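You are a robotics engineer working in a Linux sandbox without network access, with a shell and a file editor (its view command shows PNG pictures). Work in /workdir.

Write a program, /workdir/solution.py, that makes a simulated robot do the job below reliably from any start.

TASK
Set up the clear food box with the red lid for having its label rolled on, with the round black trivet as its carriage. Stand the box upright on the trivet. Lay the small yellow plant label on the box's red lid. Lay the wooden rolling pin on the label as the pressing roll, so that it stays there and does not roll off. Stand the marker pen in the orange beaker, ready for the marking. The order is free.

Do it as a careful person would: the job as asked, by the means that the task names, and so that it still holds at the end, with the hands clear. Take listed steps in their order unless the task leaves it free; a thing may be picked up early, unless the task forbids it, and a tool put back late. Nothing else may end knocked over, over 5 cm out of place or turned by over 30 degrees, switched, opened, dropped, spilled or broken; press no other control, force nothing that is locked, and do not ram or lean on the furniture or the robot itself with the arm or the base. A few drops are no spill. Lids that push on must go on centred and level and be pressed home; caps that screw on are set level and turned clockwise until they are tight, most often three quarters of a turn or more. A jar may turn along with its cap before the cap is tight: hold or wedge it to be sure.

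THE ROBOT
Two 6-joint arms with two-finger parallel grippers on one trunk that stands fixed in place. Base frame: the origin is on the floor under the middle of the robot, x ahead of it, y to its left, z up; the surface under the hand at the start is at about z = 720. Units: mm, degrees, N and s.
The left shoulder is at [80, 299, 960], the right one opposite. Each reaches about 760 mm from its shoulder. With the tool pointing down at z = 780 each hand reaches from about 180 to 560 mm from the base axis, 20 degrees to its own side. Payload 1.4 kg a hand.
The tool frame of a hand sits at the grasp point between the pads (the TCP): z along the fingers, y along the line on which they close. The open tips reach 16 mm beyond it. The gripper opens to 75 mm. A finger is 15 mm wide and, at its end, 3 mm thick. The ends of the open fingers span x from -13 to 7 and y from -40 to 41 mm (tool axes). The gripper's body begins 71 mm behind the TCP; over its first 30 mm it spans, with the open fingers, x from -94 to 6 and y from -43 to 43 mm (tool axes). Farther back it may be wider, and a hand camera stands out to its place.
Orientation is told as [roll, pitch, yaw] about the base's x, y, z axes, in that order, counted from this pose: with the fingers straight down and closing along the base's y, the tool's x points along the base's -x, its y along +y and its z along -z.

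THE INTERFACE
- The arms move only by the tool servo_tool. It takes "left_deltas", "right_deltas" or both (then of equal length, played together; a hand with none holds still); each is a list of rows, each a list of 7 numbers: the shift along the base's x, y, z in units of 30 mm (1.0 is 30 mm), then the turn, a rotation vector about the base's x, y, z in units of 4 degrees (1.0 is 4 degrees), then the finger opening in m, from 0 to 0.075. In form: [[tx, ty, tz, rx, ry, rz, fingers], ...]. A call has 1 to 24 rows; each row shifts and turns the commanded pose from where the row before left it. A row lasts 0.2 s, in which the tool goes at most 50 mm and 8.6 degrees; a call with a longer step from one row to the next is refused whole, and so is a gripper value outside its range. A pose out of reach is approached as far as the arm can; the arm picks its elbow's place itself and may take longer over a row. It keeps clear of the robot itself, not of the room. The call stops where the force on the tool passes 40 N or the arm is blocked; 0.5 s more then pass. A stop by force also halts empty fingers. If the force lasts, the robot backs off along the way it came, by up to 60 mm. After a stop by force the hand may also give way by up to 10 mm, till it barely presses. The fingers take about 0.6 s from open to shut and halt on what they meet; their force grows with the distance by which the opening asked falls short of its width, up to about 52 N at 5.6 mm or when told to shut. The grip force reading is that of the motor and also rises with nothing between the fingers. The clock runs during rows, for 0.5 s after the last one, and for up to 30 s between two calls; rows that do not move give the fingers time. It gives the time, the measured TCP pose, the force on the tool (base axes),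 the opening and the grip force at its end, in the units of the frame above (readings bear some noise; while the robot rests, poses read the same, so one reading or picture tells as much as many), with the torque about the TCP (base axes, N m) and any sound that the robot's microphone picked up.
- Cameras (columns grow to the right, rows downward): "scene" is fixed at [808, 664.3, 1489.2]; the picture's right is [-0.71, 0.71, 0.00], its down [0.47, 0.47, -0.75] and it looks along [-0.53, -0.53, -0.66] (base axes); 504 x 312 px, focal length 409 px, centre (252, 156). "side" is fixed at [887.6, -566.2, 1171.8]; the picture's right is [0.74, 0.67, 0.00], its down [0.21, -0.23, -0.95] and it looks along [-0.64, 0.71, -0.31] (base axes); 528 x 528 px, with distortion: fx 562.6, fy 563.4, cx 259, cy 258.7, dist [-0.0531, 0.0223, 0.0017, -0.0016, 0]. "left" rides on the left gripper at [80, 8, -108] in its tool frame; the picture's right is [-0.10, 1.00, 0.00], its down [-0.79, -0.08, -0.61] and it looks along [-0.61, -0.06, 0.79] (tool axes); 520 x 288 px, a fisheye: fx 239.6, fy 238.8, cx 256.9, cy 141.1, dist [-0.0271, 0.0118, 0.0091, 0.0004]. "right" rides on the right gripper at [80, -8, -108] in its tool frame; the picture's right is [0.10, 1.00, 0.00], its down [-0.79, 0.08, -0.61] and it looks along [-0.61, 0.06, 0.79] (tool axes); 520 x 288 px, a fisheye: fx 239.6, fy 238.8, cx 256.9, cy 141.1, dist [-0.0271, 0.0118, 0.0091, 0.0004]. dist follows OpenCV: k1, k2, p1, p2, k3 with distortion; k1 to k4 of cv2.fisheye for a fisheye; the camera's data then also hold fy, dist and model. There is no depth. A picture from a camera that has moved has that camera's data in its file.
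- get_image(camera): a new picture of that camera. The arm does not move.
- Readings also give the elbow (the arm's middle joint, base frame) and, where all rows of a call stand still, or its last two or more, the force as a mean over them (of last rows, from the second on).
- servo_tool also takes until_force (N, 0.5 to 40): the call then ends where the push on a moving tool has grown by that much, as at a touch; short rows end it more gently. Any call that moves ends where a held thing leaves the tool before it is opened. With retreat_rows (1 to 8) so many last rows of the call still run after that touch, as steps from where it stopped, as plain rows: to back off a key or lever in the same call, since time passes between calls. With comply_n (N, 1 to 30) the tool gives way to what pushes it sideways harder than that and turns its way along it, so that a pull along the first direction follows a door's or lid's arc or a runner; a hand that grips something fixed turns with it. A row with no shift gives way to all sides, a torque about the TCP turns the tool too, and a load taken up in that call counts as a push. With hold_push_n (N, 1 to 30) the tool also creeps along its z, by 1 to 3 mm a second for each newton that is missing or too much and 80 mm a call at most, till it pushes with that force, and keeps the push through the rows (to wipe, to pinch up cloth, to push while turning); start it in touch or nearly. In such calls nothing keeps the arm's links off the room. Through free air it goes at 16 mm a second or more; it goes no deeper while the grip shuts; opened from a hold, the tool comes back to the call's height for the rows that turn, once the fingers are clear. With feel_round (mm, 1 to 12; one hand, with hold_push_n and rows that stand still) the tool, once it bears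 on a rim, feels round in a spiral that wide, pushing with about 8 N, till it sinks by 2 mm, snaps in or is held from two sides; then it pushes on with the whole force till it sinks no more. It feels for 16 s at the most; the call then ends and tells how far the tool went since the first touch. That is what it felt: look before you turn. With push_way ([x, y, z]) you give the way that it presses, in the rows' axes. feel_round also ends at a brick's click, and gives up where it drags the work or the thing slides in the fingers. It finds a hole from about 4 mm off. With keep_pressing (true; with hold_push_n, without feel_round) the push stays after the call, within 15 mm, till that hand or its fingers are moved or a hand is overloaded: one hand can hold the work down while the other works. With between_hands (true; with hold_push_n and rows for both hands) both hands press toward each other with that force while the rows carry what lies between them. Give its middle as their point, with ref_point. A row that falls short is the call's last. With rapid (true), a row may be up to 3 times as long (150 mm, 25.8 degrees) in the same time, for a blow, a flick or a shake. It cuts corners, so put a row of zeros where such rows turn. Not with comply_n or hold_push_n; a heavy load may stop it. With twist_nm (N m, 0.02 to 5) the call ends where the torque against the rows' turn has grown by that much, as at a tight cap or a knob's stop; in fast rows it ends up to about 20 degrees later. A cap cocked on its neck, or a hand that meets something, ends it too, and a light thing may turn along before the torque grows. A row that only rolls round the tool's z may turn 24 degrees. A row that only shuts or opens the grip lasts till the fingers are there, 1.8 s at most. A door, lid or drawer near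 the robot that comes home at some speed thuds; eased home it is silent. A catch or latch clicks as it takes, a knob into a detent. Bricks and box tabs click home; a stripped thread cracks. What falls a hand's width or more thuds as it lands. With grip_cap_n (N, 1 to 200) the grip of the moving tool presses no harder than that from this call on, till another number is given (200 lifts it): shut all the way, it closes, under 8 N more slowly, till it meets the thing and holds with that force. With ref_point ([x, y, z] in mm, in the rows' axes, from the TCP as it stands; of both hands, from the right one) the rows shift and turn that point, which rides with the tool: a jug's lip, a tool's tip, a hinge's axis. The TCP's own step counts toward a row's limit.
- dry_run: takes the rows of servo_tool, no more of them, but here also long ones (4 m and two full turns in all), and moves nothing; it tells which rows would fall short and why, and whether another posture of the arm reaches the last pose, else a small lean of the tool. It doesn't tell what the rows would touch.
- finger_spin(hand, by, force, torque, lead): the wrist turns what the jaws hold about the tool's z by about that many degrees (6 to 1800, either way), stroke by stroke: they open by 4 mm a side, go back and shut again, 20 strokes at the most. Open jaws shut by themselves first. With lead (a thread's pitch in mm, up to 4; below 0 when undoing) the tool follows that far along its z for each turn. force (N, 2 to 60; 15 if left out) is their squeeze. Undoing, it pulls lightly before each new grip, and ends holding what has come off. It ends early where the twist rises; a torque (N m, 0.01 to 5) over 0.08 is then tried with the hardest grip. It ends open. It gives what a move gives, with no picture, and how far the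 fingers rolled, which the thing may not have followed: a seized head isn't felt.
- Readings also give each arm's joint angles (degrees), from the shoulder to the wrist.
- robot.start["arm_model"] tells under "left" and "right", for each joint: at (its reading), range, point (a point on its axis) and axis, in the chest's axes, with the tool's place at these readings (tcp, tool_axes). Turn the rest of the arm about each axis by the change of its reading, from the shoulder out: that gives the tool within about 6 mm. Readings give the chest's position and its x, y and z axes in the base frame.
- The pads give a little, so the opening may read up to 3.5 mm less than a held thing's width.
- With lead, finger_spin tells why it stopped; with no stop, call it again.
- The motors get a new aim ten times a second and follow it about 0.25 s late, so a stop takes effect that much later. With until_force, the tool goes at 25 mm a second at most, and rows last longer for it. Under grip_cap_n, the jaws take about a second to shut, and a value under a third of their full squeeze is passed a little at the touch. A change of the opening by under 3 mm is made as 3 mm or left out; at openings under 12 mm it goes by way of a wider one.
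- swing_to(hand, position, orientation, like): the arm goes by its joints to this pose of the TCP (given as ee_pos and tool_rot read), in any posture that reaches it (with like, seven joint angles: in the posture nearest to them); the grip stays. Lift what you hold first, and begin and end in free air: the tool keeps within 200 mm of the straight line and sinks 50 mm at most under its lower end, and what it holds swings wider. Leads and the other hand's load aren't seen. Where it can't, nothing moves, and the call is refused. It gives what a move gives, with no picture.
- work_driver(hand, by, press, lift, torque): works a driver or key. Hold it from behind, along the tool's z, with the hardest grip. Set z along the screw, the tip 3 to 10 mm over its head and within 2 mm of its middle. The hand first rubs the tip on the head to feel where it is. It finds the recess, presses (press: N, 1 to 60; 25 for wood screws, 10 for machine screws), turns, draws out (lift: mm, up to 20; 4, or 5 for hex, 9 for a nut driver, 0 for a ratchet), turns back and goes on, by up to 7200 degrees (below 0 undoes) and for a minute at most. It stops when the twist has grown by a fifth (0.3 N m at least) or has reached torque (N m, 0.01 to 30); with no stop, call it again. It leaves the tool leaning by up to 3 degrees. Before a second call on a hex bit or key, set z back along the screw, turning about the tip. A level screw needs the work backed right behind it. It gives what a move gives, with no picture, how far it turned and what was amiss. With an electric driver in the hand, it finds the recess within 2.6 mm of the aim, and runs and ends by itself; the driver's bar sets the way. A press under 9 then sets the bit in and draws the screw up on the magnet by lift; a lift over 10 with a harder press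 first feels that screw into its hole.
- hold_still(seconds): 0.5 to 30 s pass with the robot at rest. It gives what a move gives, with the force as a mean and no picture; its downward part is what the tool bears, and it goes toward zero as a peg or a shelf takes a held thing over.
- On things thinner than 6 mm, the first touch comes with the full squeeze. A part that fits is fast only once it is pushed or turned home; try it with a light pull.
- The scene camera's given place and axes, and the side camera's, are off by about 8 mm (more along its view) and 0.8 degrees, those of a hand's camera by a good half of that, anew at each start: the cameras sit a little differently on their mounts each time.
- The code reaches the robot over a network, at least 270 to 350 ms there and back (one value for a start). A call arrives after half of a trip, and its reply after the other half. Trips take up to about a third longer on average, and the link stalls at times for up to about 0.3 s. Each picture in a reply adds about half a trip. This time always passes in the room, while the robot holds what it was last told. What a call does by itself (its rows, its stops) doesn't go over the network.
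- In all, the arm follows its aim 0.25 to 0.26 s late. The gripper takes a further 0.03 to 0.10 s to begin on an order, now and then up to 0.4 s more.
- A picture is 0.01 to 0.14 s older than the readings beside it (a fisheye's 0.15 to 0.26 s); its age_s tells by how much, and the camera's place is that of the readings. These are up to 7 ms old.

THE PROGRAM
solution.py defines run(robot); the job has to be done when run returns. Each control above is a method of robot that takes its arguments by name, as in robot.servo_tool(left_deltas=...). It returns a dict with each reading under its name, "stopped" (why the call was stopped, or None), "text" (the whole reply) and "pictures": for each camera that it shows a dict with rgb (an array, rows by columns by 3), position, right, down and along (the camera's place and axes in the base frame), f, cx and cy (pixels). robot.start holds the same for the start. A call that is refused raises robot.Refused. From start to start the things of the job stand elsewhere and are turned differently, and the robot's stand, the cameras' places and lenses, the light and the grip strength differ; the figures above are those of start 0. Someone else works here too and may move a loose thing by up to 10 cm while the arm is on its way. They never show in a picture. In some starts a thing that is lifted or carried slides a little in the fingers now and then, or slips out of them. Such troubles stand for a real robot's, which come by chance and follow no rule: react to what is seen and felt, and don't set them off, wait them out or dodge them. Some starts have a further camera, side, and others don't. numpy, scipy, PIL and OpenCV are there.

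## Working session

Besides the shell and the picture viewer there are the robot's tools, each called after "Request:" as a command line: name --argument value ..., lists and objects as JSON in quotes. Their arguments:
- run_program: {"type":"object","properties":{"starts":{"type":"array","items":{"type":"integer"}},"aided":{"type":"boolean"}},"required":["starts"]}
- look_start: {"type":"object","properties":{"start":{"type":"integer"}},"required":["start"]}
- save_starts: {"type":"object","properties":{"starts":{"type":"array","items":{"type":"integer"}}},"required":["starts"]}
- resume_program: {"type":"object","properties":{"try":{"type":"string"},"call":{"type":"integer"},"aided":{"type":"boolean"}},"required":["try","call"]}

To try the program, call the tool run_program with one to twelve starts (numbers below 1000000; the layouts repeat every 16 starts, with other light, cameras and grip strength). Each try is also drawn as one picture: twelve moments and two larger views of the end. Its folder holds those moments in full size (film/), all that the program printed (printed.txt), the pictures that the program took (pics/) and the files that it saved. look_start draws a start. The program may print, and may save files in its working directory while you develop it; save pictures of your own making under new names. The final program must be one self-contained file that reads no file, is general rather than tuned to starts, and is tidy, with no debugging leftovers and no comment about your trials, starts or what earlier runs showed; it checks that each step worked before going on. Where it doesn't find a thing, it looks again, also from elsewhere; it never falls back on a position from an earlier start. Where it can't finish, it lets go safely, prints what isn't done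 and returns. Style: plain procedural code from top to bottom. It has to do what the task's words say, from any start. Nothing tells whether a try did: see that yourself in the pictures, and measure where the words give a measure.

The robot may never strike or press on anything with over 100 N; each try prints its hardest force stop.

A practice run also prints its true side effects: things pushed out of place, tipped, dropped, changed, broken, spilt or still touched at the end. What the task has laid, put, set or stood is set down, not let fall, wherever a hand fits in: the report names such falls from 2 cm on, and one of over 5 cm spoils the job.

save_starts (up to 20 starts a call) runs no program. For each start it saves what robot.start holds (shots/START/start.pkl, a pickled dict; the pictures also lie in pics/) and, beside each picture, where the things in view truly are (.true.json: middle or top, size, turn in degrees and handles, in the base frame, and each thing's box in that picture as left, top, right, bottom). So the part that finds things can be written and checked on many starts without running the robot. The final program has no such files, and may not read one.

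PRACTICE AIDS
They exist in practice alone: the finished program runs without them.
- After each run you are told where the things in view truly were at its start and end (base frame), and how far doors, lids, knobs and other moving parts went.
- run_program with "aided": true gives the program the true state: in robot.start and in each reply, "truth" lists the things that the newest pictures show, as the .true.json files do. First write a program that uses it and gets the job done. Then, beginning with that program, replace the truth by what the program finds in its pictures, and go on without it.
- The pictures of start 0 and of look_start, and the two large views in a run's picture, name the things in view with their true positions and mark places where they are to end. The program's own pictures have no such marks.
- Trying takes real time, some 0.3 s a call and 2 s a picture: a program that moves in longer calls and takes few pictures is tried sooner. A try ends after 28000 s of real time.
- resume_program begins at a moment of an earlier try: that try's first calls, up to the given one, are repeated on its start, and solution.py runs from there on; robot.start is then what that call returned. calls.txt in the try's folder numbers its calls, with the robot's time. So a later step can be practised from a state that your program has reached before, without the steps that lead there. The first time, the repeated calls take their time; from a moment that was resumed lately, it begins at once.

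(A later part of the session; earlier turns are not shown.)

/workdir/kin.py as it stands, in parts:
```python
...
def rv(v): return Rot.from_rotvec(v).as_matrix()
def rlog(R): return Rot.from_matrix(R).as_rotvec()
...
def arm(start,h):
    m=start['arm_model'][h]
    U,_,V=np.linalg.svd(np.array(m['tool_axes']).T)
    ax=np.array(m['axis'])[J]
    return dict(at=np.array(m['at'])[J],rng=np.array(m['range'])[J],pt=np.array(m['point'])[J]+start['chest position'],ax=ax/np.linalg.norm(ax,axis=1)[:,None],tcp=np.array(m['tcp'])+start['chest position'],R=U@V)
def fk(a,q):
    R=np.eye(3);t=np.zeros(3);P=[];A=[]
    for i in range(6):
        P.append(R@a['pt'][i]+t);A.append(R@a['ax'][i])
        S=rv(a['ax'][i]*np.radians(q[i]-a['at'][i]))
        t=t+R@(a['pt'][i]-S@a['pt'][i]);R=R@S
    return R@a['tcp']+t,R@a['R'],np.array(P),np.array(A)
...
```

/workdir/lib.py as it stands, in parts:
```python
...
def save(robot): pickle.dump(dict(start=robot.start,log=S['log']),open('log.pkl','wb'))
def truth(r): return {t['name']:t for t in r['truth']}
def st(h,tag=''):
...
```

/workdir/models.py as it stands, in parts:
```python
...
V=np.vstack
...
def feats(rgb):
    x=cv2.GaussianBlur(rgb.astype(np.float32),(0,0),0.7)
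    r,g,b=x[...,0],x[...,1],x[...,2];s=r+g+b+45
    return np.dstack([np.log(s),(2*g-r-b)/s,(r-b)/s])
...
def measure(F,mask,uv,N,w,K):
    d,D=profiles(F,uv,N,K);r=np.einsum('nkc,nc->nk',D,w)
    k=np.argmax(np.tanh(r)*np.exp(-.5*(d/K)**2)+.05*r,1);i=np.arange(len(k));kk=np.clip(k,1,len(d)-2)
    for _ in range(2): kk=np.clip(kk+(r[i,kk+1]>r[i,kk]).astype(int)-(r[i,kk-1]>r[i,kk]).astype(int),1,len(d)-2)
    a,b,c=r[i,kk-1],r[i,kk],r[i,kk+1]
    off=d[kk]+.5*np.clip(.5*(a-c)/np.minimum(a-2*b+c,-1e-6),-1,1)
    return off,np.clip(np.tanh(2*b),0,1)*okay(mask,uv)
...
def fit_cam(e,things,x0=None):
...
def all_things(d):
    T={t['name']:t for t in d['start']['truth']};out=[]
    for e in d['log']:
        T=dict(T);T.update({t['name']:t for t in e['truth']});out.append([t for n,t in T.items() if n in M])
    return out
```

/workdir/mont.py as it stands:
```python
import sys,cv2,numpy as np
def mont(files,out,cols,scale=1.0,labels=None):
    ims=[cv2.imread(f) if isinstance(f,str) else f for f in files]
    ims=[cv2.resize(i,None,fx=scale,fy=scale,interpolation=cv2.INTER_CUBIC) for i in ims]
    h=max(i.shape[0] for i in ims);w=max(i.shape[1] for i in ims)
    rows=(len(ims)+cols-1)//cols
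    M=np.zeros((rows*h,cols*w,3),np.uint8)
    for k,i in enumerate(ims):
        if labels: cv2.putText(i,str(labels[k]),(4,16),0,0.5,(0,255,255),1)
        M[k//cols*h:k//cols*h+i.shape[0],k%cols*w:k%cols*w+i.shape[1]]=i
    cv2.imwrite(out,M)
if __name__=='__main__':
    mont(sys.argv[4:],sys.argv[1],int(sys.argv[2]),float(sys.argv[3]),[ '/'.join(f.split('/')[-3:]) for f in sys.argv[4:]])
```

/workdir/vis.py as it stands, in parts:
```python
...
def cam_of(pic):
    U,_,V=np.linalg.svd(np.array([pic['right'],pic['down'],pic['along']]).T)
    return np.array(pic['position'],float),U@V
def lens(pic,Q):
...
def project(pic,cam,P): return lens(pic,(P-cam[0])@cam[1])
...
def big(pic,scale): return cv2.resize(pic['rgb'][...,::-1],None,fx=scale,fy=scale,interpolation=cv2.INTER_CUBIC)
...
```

View /workdir/v/a.png

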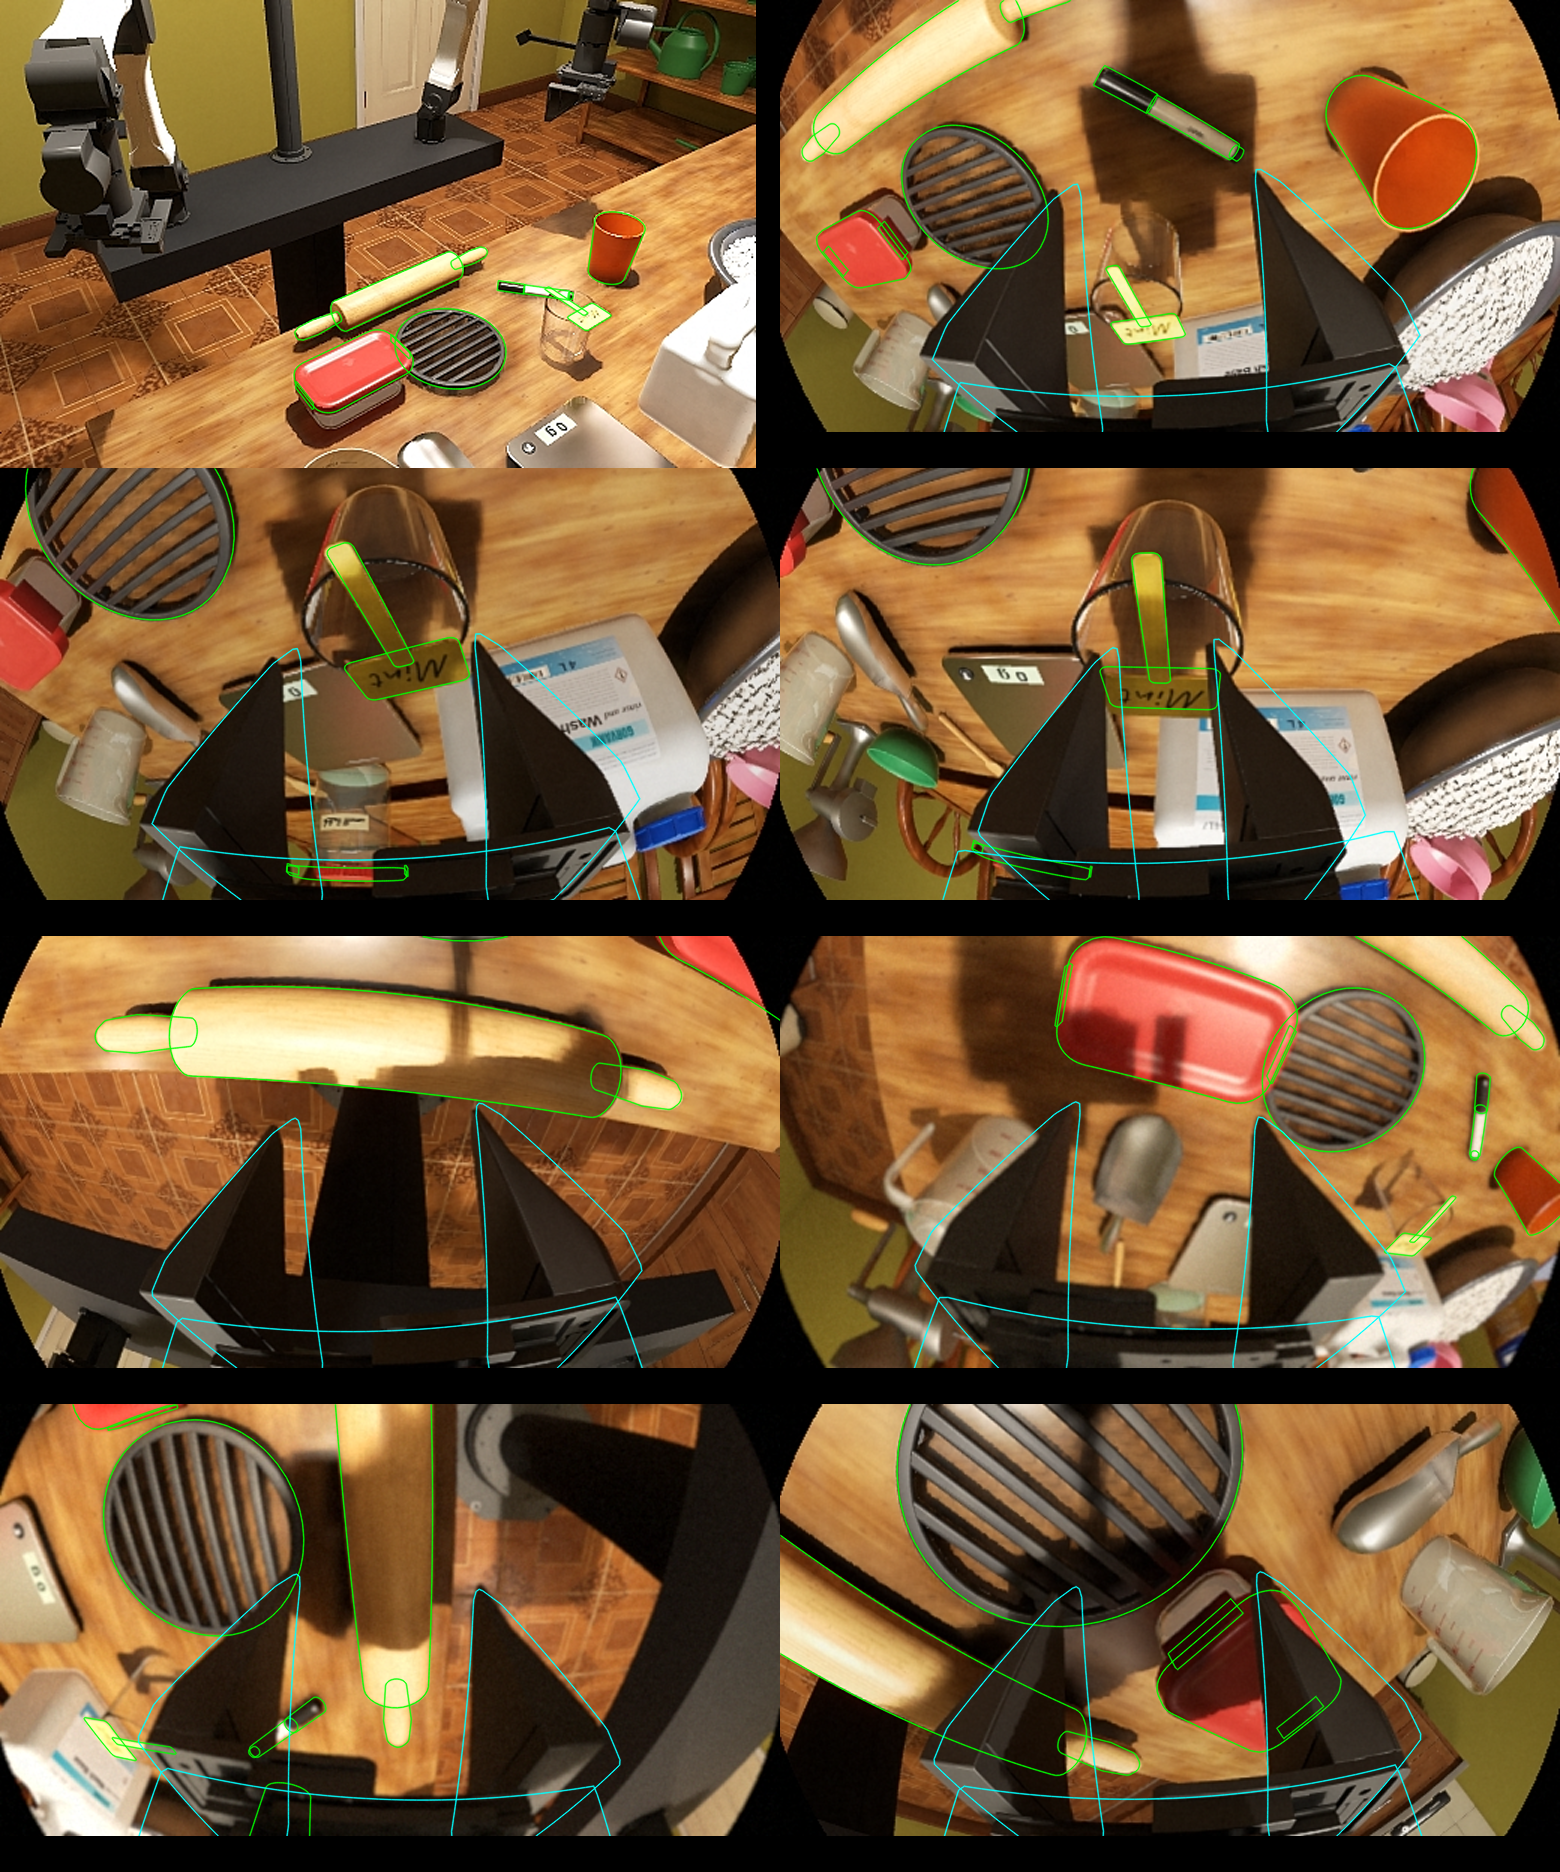

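```bash
cd /workdir; python3 - <<'E'
import re
s=open('models.py').read()
s=s.replace("""T={t['name']:t for t in d['start']['truth']};out=[]""","""good=lambda L:{t['name']:t for t in L if t['name']!='lid' or abs(t['size'][0]-170)<3}
    T=good(d['start']['truth']);out=[]""").replace("T.update({t['name']:t for t in e['truth']})","T.update(good(e['truth']))")
open('models.py','w').write(s)
s=open('lib.py').read()
s=s.replace("for t in r['truth']}","for t in r['truth'] if t['name']!='lid' or abs(t['size'][0]-170)<3}")
open('lib.py','w').write(s)
E
cat > an2.py <<'E'
import sys
from models import *
from scipy.optimize import least_squares
np.set_printoptions(precision=1,suppress=True,linewidth=190)
def predict(a,e,th):
    hd=e['cam'];q=np.array(e['read'][hd+'_joint angles'])[J]
    p0,R0,P,A=fk(a,q);cam0=cam_of(e['pic'])
    # gravity torques: point masses
    ms=[(P[1]+P[2])/2,(P[2]+P[3])/2,P[4],(P[5]+p0)/2];m=[1.2,1.0,0.5,0.9];first=[1,2,3,5]
    tau=np.array([sum(mm*np.cross((c-P[j])/1000,[0,0,-9.8])@A[j] for c,mm,f in zip(ms,m,first) if f>=j) for j in range(6)])
    dq=th[:6].copy();dq[1:5]+=th[12:16]*tau[1:5]
    p,R,_,_=fk(a,q+dq)
    Rc=R0.T@cam0[1];tc=R0.T@(cam0[0]-p0)
    pos=p+R@(tc+th[6:9]);RR=R@rv(np.radians(th[9:12]))@Rc
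    dR=RR@cam0[1].T;pivot=np.array(e['read'][hd+'_ee_pos'])
    return np.r_[pos-(dR@(cam0[0]-pivot)+pivot),np.degrees(rlog(dR))],p-p0
if __name__=='__main__':
  for run in sys.argv[1:]:
    d=pickle.load(open(run+'/log.pkl','rb'));TH=all_things(d)
    for hd in('left','right'):
        a=arm(d['start'],hd);E=[(e,t) for e,t in zip(d['log'],TH) if e['cam']==hd]
        fits=[fit_cam(e,t) for e,t in E]
        for rnd in range(2):
          for grav in ((0.001,0.3) if rnd else (0.3,)):
            sig=np.r_[[2]*6,[3]*3,[.4]*3,[grav]*4]
            Ls=[np.linalg.cholesky(np.linalg.inv(np.linalg.inv(f[4]['H'])+np.diag([1,1,1,.1,.1,.1])**2)).T for f in fits]
            sol=least_squares(lambda th:np.r_[np.concatenate([L@(predict(a,e,th)[0]-f[0]) for (e,t),f,L in zip(E,fits,Ls)]),th/sig],np.zeros(16),loss='soft_l1')
            res=np.array([f[0]-predict(a,e,sol.x)[0] for (e,t),f in zip(E,fits)])
            if rnd: print(run,hd,'dq',sol.x[:6],'mount',sol.x[6:12],'grav',np.round(sol.x[12:]*10,1),'rms',np.sqrt((res**2).mean(0)),'cost %.0f'%sol.cost)
          fits=[fit_cam(e,t,predict(a,e,sol.x)[0]) for e,t in E]
        print('   tcp err',np.array([predict(a,e,sol.x)[1] for e,t in E])[::3].round().tolist())
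E
time python3 an2.py runs/003_start{2,5,8}
```

```text
runs/003_start2 left dq [-1.   2.  -1.6  1.3 -0.8 -0.7] mount [-2.9  1.6  2.4  0.3  0.7 -0. ] grav [-0. -0. -0. -0.] rms [1.6 1.9 2.2 0.3 0.6 0.3] cost 44
runs/003_start2 left dq [-1.1  2.9 -0.8  1.4 -0.9 -0.8] mount [-2.5  1.3  0.4  0.2  0.6 -0. ] grav [-0.4 -2.7 -1.8 -1.1] rms [1.6 1.9 2.2 0.2 0.5 0.3] cost 42
   tcp err [[2.0, 4.0, -3.0], [-1.0, 6.0, -10.0], [-0.0, 8.0, -12.0], [2.0, 8.0, -13.0], [5.0, 3.0, -10.0]]
runs/003_start2 right dq [-0.1  2.8 -2.3  1.9  1.8  3.2] mount [ 0.5  2.4 -7.4  0.2  0.3  0. ] grav [-0. -0.  0. -0.] rms [2.8 3.2 2.8 1.  0.4 0.4] cost 59
runs/003_start2 right dq [-0.2  3.8 -2.4  1.8  1.7  3.2] mount [ 0.9  2.5 -9.3  0.2  0.2  0. ] grav [-0.7  0.1  1.7 -0.4] rms [2.6 3.2 2.5 1.  0.4 0.4] cost 59
   tcp err [[2.0, -5.0, -5.0], [-2.0, -4.0, -13.0], [0.0, -5.0, -17.0], [1.0, -5.0, -11.0]]
runs/003_start5 left dq [-0.4  1.3 -1.9  1.1 -0.1 -3.4] mount [ 0.1 -7.9 -1.8  0.5  0.1  0.2] grav [ 0.  0. -0. -0.] rms [2.  1.8 2.4 0.3 0.4 0.2] cost 43
runs/003_start5 left dq [-0.3 -0.5 -0.9  0.9 -0.  -3.3] mount [-0.1 -7.5 -1.2  0.5  0.2  0.2] grav [ 1.2 -0.9 -1.  -0.8] rms [1.4 1.7 2.8 0.3 0.3 0.2] cost 40
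   tcp err [[-0.0, 4.0, 5.0], [1.0, 5.0, -1.0], [1.0, 6.0, -3.0], [5.0, 3.0, -2.0], [5.0, 0.0, -1.0]]
runs/003_start5 right dq [-1.1  1.2 -1.6  1.3 -1.9 -1.2] mount [  5.9  -2.7 -10.1   0.2   0.4   0. ] grav [-0. -0.  0. -0.] rms [1.6 2.8 2.1 0.4 0.5 0.2] cost 31
runs/003_start5 right dq [-1.1  1.2 -0.8  1.7 -1.9 -1.2] mount [ 6.1 -2.6 -8.9  0.2  0.4  0. ] grav [ 0.  -2.4  0.2 -0.8] rms [1.6 2.8 2.2 0.4 0.5 0.2] cost 31
   tcp err [[1.0, -1.0, 3.0], [0.0, -4.0, -1.0], [1.0, -5.0, -2.0], [3.0, -1.0, -1.0]]
runs/003_start8 left dq [  0.9  -0.6   8.  -11.1   1.5   1.6] mount [  7.1  -0.8 -36.7   0.   -2.1  -0. ] grav [0. 0. 0. 0.] rms [7.9 6.8 7.  1.  1.3 0.5] cost 203
runs/003_start8 left dq [ 1.  -6.8 -0.1 -5.9  1.5  1.7] mount [ 4.8 -0.  -2.6  0.2 -2.  -0. ] grav [ 2.6 13.3 -0.1  0.7] rms [8.6 6.5 6.6 0.9 1.7 0.5] cost 189
   tcp err [[-2.0, -2.0, -4.0], [2.0, -6.0, 2.0], [3.0, -7.0, 2.0], [-0.0, -7.0, 4.0], [-3.0, -1.0, 4.0]]
runs/003_start8 right dq [-1.2  3.4 -4.4  3.1 -0.7 -0.6] mount [-1.4  2.8 -2.5  0.2  0.2 -0.1] grav [ 0. -0.  0. -0.] rms [1.8 3.7 3.5 0.8 0.6 0.2] cost 60
runs/003_start8 right dq [-1.1  2.2 -2.6  2.7 -0.7 -0.6] mount [-2.   2.8 -1.7  0.2  0.3 -0.1] grav [ 0.7 -2.6  5.  -0.3] rms [1.8 3.7 3.5 0.8 0.5 0.2] cost 58
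   tcp err [[3.0, -6.0, 5.0], [2.0, -7.0, -6.0], [1.0, -10.0, -11.0], [6.0, -3.0, -5.0]]
real	1m14.271s
user	1m12.786s
sys	0m1.429s
```

```bash
cd /workdir; python3 - <<'E'
from models import *
from mont import mont
ims=[]
for s,h in((5,'left'),(1,'right')):
    d=pickle.load(open(f'shots/{s}/start.pkl','rb'));pic=d['pictures'][h]
    im=(255*(pic['rgb'][80:288,90:430,::-1]/255.)**.6).astype(np.uint8)
    ims.append(cv2.resize(im,None,fx=2.3,fy=2.3,interpolation=cv2.INTER_CUBIC))
def crop(f,x,y,w,h,s): return cv2.resize((255*(cv2.imread(f)[y:y+h,x:x+w]/255.)**.6).astype(np.uint8),None,fx=s,fy=s,interpolation=cv2.INTER_CUBIC)
ims+=[crop('shots/4/pics/000_side.png',240,30,260,180,2.7),crop('shots/0/pics/000_side.png',0,220,260,180,2.7)]
mont(ims,'v/a.png',2)
for s in range(16):
    d=pickle.load(open(f'shots/{s}/start.pkl','rb'))
    for h in('left',):
        pic=d['pictures'][h];c=cam_of(pic);R=rpy(*d[h+'_tool_rot']);print(np.round(R.T@(c[0]-d[h+'_ee_pos']),1),np.round(R.T@c[1][:,2],3),pic['f'],pic['cx'],pic['cy'],pic['rgb'].shape)
E
```

```text
[  79.3    7.6 -107.5] [-0.609 -0.06   0.791] 239.6 256.9 141.1 (288, 520, 3)
[  79.4    7.6 -108. ] [-0.609 -0.06   0.791] 239.6 256.9 141.1 (288, 520, 3)
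[  80.3    8.2 -107.7] [-0.61  -0.059  0.79 ] 239.6 256.9 141.1 (288, 520, 3)
[  79.4    8.4 -107.7] [-0.609 -0.06   0.791] 239.6 256.9 141.1 (288, 520, 3)
[  79.8    7.6 -107.7] [-0.609 -0.06   0.791] 239.6 256.9 141.1 (288, 520, 3)
[  79.7    8.2 -107.5] [-0.609 -0.059  0.791] 239.6 256.9 141.1 (288, 520, 3)
[  79.2    7.9 -107.4] [-0.61  -0.059  0.79 ] 239.6 256.9 141.1 (288, 520, 3)
[  79.4    8.  -107.7] [-0.61  -0.059  0.79 ] 239.6 256.9 141.1 (288, 520, 3)
[  79.5    8.7 -107.7] [-0.609 -0.061  0.791] 239.6 256.9 141.1 (288, 520, 3)
[  80.     8.5 -108. ] [-0.61  -0.059  0.79 ] 239.6 256.9 141.1 (288, 520, 3)
[  80.2    7.2 -107.7] [-0.609 -0.061  0.791] 239.6 256.9 141.1 (288, 520, 3)
[  80.4    8.1 -107.6] [-0.61 -0.06  0.79] 239.6 256.9 141.1 (288, 520, 3)
[  79.6    8.2 -108.1] [-0.608 -0.058  0.792] 239.6 256.9 141.1 (288, 520, 3)
[  79.1    7.8 -107.7] [-0.609 -0.06   0.791] 239.6 256.9 141.1 (288, 520, 3)
[  80.4    7.4 -107.5] [-0.61 -0.06  0.79] 239.6 256.9 141.1 (288, 520, 3)
[  79.6    8.2 -108.1] [-0.609 -0.059  0.791] 239.6 256.9 141.1 (288, 520, 3)
```

View /workdir/v/a.png

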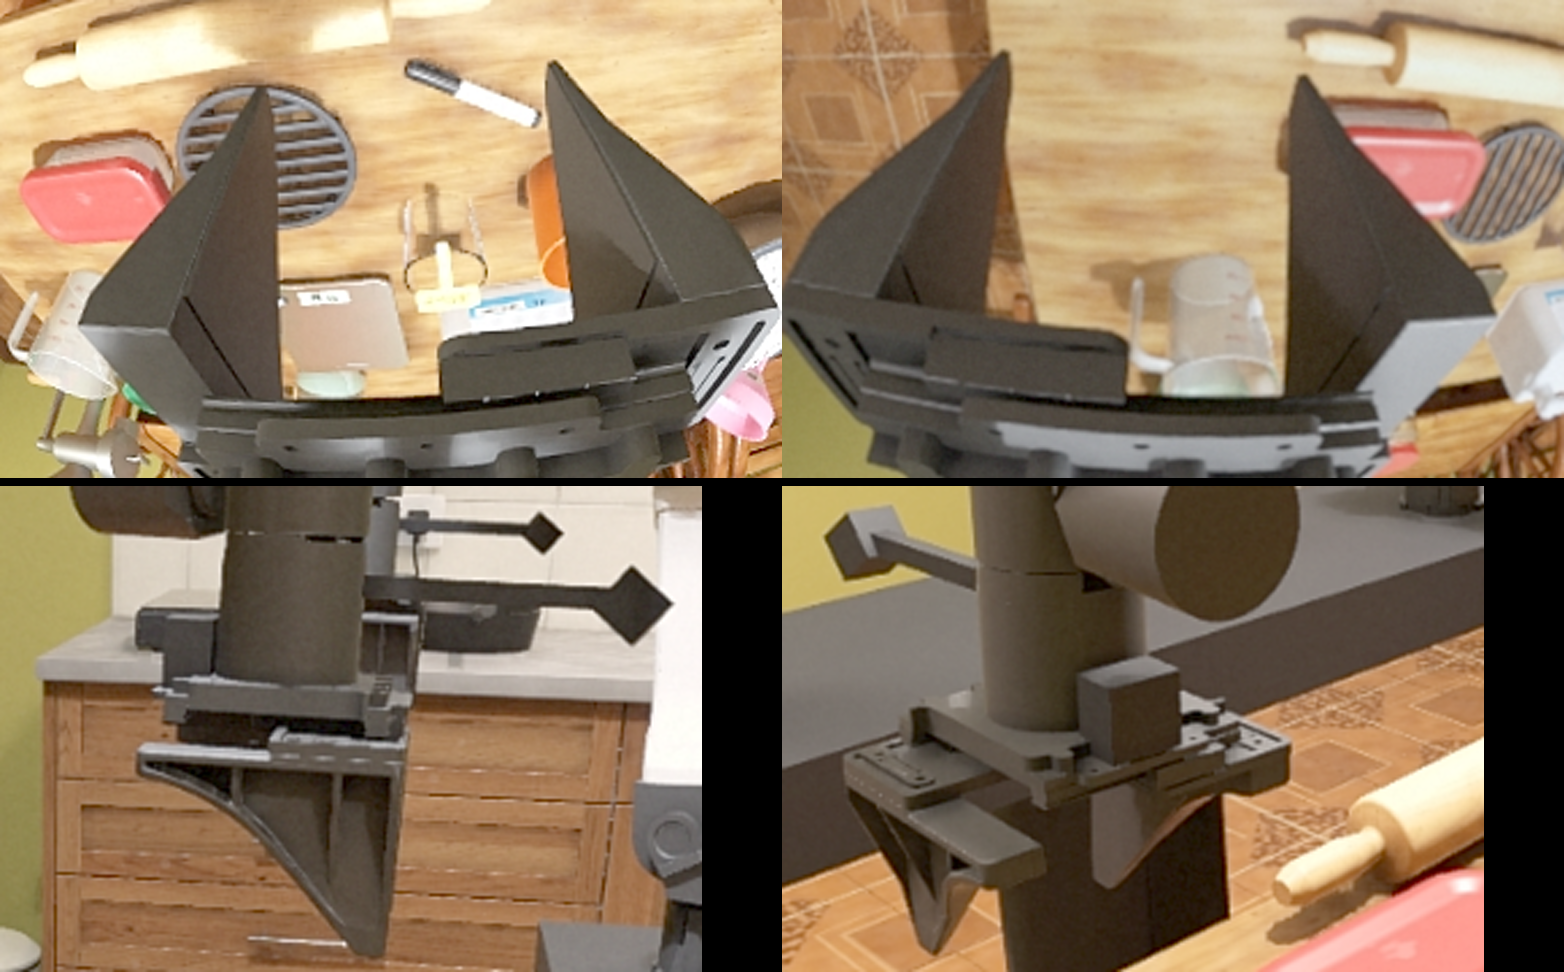

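Request:
save_starts --starts '[16,17,18,19,20,21,22,23,24,25,26,27,28,29,30,31,32,33,34,35]'

```text
shots/16: start.pkl, pics/000_scene.true.json, pics/000_right.true.json, pics/000_left.true.json, pics/000_side.true.json
shots/17: start.pkl, pics/000_scene.true.json, pics/000_right.true.json, pics/000_left.true.json, pics/000_side.true.json
shots/18: start.pkl, pics/000_scene.true.json, pics/000_right.true.json, pics/000_left.true.json, pics/000_side.true.json
shots/19: start.pkl, pics/000_scene.true.json, pics/000_right.true.json, pics/000_left.true.json, pics/000_side.true.json
shots/20: start.pkl, pics/000_scene.true.json, pics/000_right.true.json, pics/000_left.true.json, pics/000_side.true.json
shots/21: start.pkl, pics/000_scene.true.json, pics/000_right.true.json, pics/000_left.true.json, pics/000_side.true.json
shots/22: start.pkl, pics/000_scene.true.json, pics/000_right.true.json, pics/000_left.true.json, pics/000_side.true.json
shots/23: start.pkl, pics/000_scene.true.json, pics/000_right.true.json, pics/000_left.true.json, pics/000_side.true.json
shots/24: start.pkl, pics/000_scene.true.json, pics/000_right.true.json, pics/000_left.true.json, pics/000_side.true.json
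shots/25: start.pkl, pics/000_scene.true.json, pics/000_right.true.json, pics/000_left.true.json, pics/000_side.true.json
shots/26: start.pkl, pics/000_scene.true.json, pics/000_right.true.json, pics/000_left.true.json, pics/000_side.true.json
shots/27: start.pkl, pics/000_scene.true.json, pics/000_right.true.json, pics/000_left.true.json, pics/000_side.true.json
shots/28: start.pkl, pics/000_scene.true.json, pics/000_right.true.json, pics/000_left.true.json, pics/000_side.true.json
shots/29: start.pkl, pics/000_scene.true.json, pics/000_right.true.json, pics/000_left.true.json, pics/000_side.true.json
shots/30: start.pkl, pics/000_scene.true.json, pics/000_right.true.json, pics/000_left.true.json, pics/000_side.true.json
shots/31: start.pkl, pics/000_scene.true.json, pics/000_right.true.json, pics/000_left.true.json, pics/000_side.true.json
shots/32: start.pkl, pics/000_scene.true.json, pics/000_right.true.json, pics/000_left.true.json, pics/000_side.true.json
shots/33: start.pkl, pics/000_scene.true.json, pics/000_right.true.json, pics/000_left.true.json, pics/000_side.true.json
shots/34: start.pkl, pics/000_scene.true.json, pics/000_right.true.json, pics/000_left.true.json, pics/000_side.true.json
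shots/35: start.pkl, pics/000_scene.true.json, pics/000_right.true.json, pics/000_left.true.json, pics/000_side.true.json
```

Request:
save_starts --starts '[36,37,38,39,40,41,42,43,44,45,46,47,48,49,50,51,52,53,54,55]'

```text
shots/36: start.pkl, pics/000_scene.true.json, pics/000_right.true.json, pics/000_left.true.json, pics/000_side.true.json
shots/37: start.pkl, pics/000_scene.true.json, pics/000_right.true.json, pics/000_left.true.json, pics/000_side.true.json
shots/38: start.pkl, pics/000_scene.true.json, pics/000_right.true.json, pics/000_left.true.json, pics/000_side.true.json
shots/39: start.pkl, pics/000_scene.true.json, pics/000_right.true.json, pics/000_left.true.json, pics/000_side.true.json
shots/40: start.pkl, pics/000_scene.true.json, pics/000_right.true.json, pics/000_left.true.json, pics/000_side.true.json
shots/41: start.pkl, pics/000_scene.true.json, pics/000_right.true.json, pics/000_left.true.json, pics/000_side.true.json
shots/42: start.pkl, pics/000_scene.true.json, pics/000_right.true.json, pics/000_left.true.json, pics/000_side.true.json
shots/43: start.pkl, pics/000_scene.true.json, pics/000_right.true.json, pics/000_left.true.json, pics/000_side.true.json
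shots/44: start.pkl, pics/000_scene.true.json, pics/000_right.true.json, pics/000_left.true.json, pics/000_side.true.json
shots/45: start.pkl, pics/000_scene.true.json, pics/000_right.true.json, pics/000_left.true.json, pics/000_side.true.json
shots/46: start.pkl, pics/000_scene.true.json, pics/000_right.true.json, pics/000_left.true.json, pics/000_side.true.json
shots/47: start.pkl, pics/000_scene.true.json, pics/000_right.true.json, pics/000_left.true.json, pics/000_side.true.json
shots/48: start.pkl, pics/000_scene.true.json, pics/000_right.true.json, pics/000_left.true.json, pics/000_side.true.json
shots/49: start.pkl, pics/000_scene.true.json, pics/000_right.true.json, pics/000_left.true.json, pics/000_side.true.json
shots/50: start.pkl, pics/000_scene.true.json, pics/000_right.true.json, pics/000_left.true.json, pics/000_side.true.json
shots/51: start.pkl, pics/000_scene.true.json, pics/000_right.true.json, pics/000_left.true.json, pics/000_side.true.json
shots/52: start.pkl, pics/000_scene.true.json, pics/000_right.true.json, pics/000_left.true.json, pics/000_side.true.json
shots/53: start.pkl, pics/000_scene.true.json, pics/000_right.true.json, pics/000_left.true.json, pics/000_side.true.json
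shots/54: start.pkl, pics/000_scene.true.json, pics/000_right.true.json, pics/000_left.true.json, pics/000_side.true.json
shots/55: start.pkl, pics/000_scene.true.json, pics/000_right.true.json, pics/000_left.true.json, pics/000_side.true.json
```

```bash
cd /workdir; cat > fing.py <<'E'
from models import *
from mont import mont
from scipy.optimize import least_squares
np.set_printoptions(precision=1,suppress=True,linewidth=190)
def curve(th):
    xi=np.array([-58,-42,-27,-14.])+th[:4];zi=[-42,-27,-9,8]
    yo=np.array([3.2,5,10,19,29.])+th[4:9];zo=[8,-4,-18,-32,-44]
    P=[[x,0,z] for x,z in zip(xi,zi)]+[[-6+th[9],0,16],[-2,0.3,16+th[10]],[-2,2.2+th[11],16+th[10]]]+[[x,y,z] for x,y,z in zip([2,3,4,5,5],yo,zo)]
    return np.array(P,float)
CNT=[3,3,3,2,1,3,2,3,3,3,3]
def pts(th,gap):
    P=curve(th);X=[];T=[]
    for i,n in enumerate(CNT):
        for t in (np.arange(n)+.5)/n: X.append(P[i]+t*(P[i+1]-P[i]));T.append((P[i+1]-P[i])/np.linalg.norm(P[i+1]-P[i]))
    X=np.array(X)+[0,gap/2,0];T=np.array(T)
    return V([X,X*[1,-1,1]]),V([T,-T*[1,-1,1]])
def cam_tool(h,m):
    s=1 if h=='left' else -1
    al=np.array([-.6094,-.0596*s,.7906]);ri=np.array([-.0974*s,.9952,0]);ri-=al*(ri@al);ri/=np.linalg.norm(ri)
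    return np.array([79.7,8*s,-107.7])+m[:3],rv(np.radians(m[3:]))@np.array([ri,np.cross(al,ri),al]).T
sig=np.array([3.5,3.5,3.5,.3,.3,.3])
def meas(pic,F,h,m,th,gap,K):
    X,T=pts(th,gap);cam=cam_tool(h,m);uv=project(pic,cam,X);t=project(pic,cam,X+.1*T)-uv
    N=np.c_[-t[:,1],t[:,0]];N/=np.linalg.norm(N,axis=1)[:,None]
    off,q=measure(F,np.ones(F.shape[:2]),uv,N,np.tile([-1.2,0,-1.],(len(X),1)),K)
    return uv+N*off[:,None],N,q
def fit_m(pic,F,h,th,gap,m=None):
    if m is None:
        X,T=pts(th,gap);cam=cam_tool(h,np.zeros(6));uv=project(pic,cam,X);t=project(pic,cam,X+.1*T)-uv
        N=np.c_[-t[:,1],t[:,0]];N/=np.linalg.norm(N,axis=1)[:,None]
        Fb=cv2.GaussianBlur(F[...,0],(0,0),2);gx=cv2.Sobel(Fb,-1,1,0)/8;gy=cv2.Sobel(Fb,-1,0,1)/8
        c=np.random.default_rng(0).normal(size=(1500,3))*4.5
        UV=lens(pic,(X[None]-cam[0]-c[:,None])@cam[1]).astype(np.float32)
        s=np.tanh(-8*(cv2.remap(gx,UV[...,0],UV[...,1],1)*N[:,0]+cv2.remap(gy,UV[...,0],UV[...,1],1)*N[:,1])).sum(1);m=np.r_[c[s.argmax()],0,0,0]
    for K in(5,3,3):
        U,N,q=meas(pic,F,h,m,th,gap,K);X,_=pts(th,gap)
        m=least_squares(lambda m:np.r_[((project(pic,cam_tool(h,m),X)-U)*N).sum(1)*q/.6,m/sig],m,loss='soft_l1').x
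    return m,U,N,q
if __name__=='__main__':
    D=[]
    for s in range(56):
        d=pickle.load(open(f'shots/{s}/start.pkl','rb'))
        for h in('left','right'): D.append((d['pictures'][h],feats(d['pictures'][h]['rgb']),h,d[h+'_finger_gap']))
    th=np.zeros(12);ms=[None]*len(D)
    for it in range(14):
        R=[fit_m(p,F,h,th,g,m if it%4 else None) for (p,F,h,g),m in zip(D,ms)];ms=np.array([r[0] for r in R]);mean=ms.mean(0);ms-=mean
        f=lambda t:np.concatenate([((project(p,cam_tool(h,m),pts(t,g)[0])-r[1])*r[2]).sum(1)*r[3] for (p,F,h,g),m,r in zip(D,ms,R)])
        sol=least_squares(f,th,loss='soft_l1');th=sol.x
        if it%3==1:print(it,th,'mean',mean,'sd',ms.std(0),'res %.2f'%np.median(abs(sol.fun)))
    print(curve(th).round(1).tolist());print(ms[::2].mean(0),ms[1::2].mean(0));np.save('fing.npy',th)
    print(ms[[4,5,10,11,16,17]])
    ims=[]
    for k in(4,5,10,11):
        p,F,h,g=D[k];im=big(p,3)
        for u in project(p,cam_tool(h,R[k][0]),pts(th,g)[0]): cv2.circle(im,tuple(int(v) for v in (u+.5)*3),2,(0,255,0),-1)
        ims.append(im[270:700,350:1200].copy())
    mont(ims,'v/a.png',2,0.9)
E
time python3 fing.py
```

```text
1 [13.3  7.7  4.1  2.6  3.7  2.7  1.3 -3.5 -0.3  7.1  8.8  6.5] mean [ 2.6  0.   3.4  0.  -1.2 -0. ] sd [4.1 2.8 4.3 0.2 0.8 0.2] res 0.33
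4 [12.9  7.8  3.9  2.7  3.6  2.7  1.4 -2.6 -7.6  9.1 11.   4.2] mean [-0. -0.  0. -0. -0. -0.] sd [4.1 2.8 4.5 0.2 0.3 0.2] res 0.23
7 [12.9  7.8  4.   2.7  3.6  2.7  1.4 -2.6 -7.6  8.6 11.1  4.2] mean [ 0.  -0.1  0.1 -0.  -0.  -0.1] sd [4.1 2.8 4.5 0.2 0.3 0.2] res 0.23
10 [12.9  7.8  3.9  2.7  3.6  2.7  1.4 -2.6 -7.6  8.6 11.1  4.2] mean [ 0.  -0.1  0.1 -0.  -0.  -0.1] sd [4.1 2.8 4.5 0.2 0.3 0.2] res 0.23
13 [12.9  7.8  4.   2.7  3.6  2.7  1.4 -2.6 -7.6  8.6 11.   4.2] mean [ 0.  -0.1  0.1 -0.  -0.  -0.1] sd [4.1 2.8 4.5 0.2 0.3 0.2] res 0.23
[[-45.1, 0.0, -42.0], [-34.2, 0.0, -27.0], [-23.0, 0.0, -9.0], [-11.3, 0.0, 8.0], [2.6, 0.0, 16.0], [-2.0, 0.3, 27.0], [-2.0, 6.4, 27.0], [2.0, 6.8, 8.0], [3.0, 7.7, -4.0], [4.0, 11.4, -18.0], [5.0, 16.4, -32.0], [5.0, 21.4, -44.0]]
[ 0.3 -0.5  0.1 -0.1  0.1 -0.1] [-0.3  0.5 -0.1  0.1 -0.1  0.1]
[[-2.9  2.8  9.4 -0.1  0.2 -0.7]
 [-0.4  0.7  3.2 -0.2 -0.2  0.2]
 [-1.  -6.9 -1.6 -0.2 -0.1  0.1]
 [ 6.4 -3.6 -8.9  0.1  0.1  0.1]
 [ 1.6 -2.8 -3.3  0.1 -0.1 -0.1]
 [-5.   1.7  1.8  0.2 -0.3 -0. ]]
real	0m56.119s
user	0m57.701s
sys	0m1.731s
```

View /workdir/v/a.png

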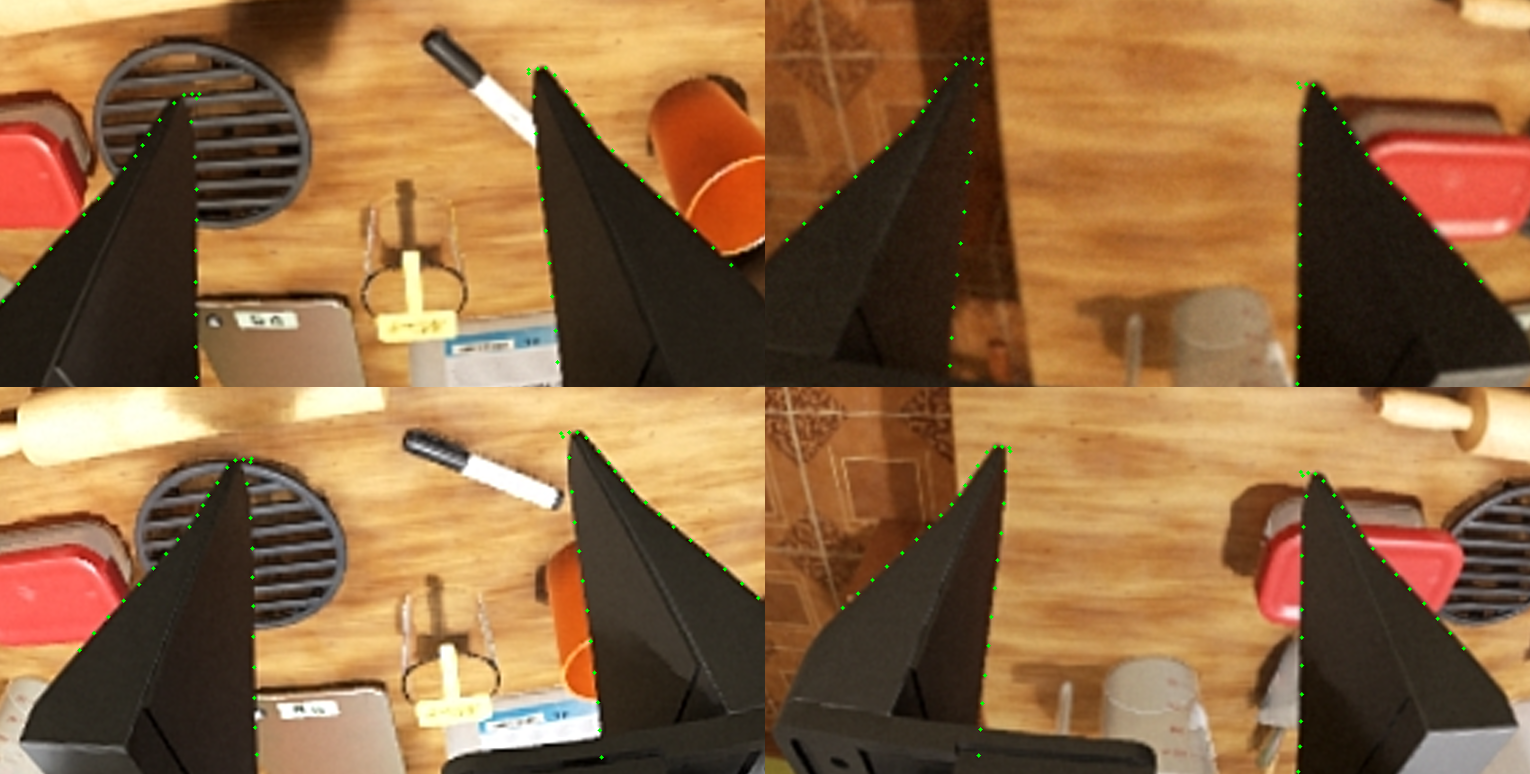

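```bash
cd /workdir; python3 - <<'E'
s=open('fing.py').read()
a=s.index('def curve');b=s.index('def pts')
s=s[:a]+'''def curve(th):
    yo=np.array([7.5,11.5,16.5,22.])+th[5:9];zo=[-4,-18,-32,-44]
    P=[[-48,th[0],-32],[-32,th[1],-17],[-20,th[2],-2],[-8,th[3],14],[4+th[10],1.2+th[4],16],[4+th[10],3.2+th[11],16],[5,5.5+th[9],6]]+[[5,y,z] for y,z in zip(yo,zo)]
    return np.array(P,float)
CNT=[2,3,3,3,2,3,3,3,3,2]
'''+s[b:]
s=s.replace("range(14)","range(8)")
open('fing.py','w').write(s)
E
time python3 fing.py
```

```text
1 [ 2.5  1.   0.4  0.4 -0.8 -1.4 -1.3 -0.  -0.6 -0.9  0.7 -0.3] mean [ 0.2  0.1  0.2  0.  -0.1 -0. ] sd [4.3 2.8 4.4 0.2 0.2 0.2] res 0.19
4 [ 2.5  1.   0.4  0.4 -0.8 -1.4 -1.3 -0.  -0.6 -0.8  0.7 -0.3] mean [-0.   0.   0.1 -0.  -0.  -0. ] sd [4.3 2.8 4.5 0.2 0.2 0.2] res 0.19
7 [ 2.5  1.   0.4  0.4 -0.8 -1.4 -1.3 -0.  -0.6 -0.8  0.7 -0.3] mean [-0.   0.   0.1 -0.  -0.  -0. ] sd [4.3 2.8 4.5 0.2 0.2 0.2] res 0.19
[[-48.0, 2.5, -32.0], [-32.0, 1.0, -17.0], [-20.0, 0.4, -2.0], [-8.0, 0.4, 14.0], [4.7, 0.4, 16.0], [4.7, 2.9, 16.0], [5.0, 4.7, 6.0], [5.0, 6.1, -4.0], [5.0, 10.2, -18.0], [5.0, 16.5, -32.0], [5.0, 21.4, -44.0]]
[ 0.3 -0.3  0.2 -0.   0.  -0. ] [-0.3  0.3 -0.2  0.  -0.   0. ]
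[[-3.2  3.8  9.7 -0.   0.1 -0.3]
 [-0.4  0.8  3.  -0.2 -0.2  0.3]
 [-0.9 -6.9 -1.8 -0.2 -0.   0.1]
 [ 6.5 -4.  -8.8 -0.  -0.   0. ]
 [ 1.6 -2.5 -3.5  0.1 -0.1 -0. ]
 [-5.4  1.5  1.5  0.1 -0.  -0.1]]
real	0m28.239s
user	0m29.859s
sys	0m0.832s
```

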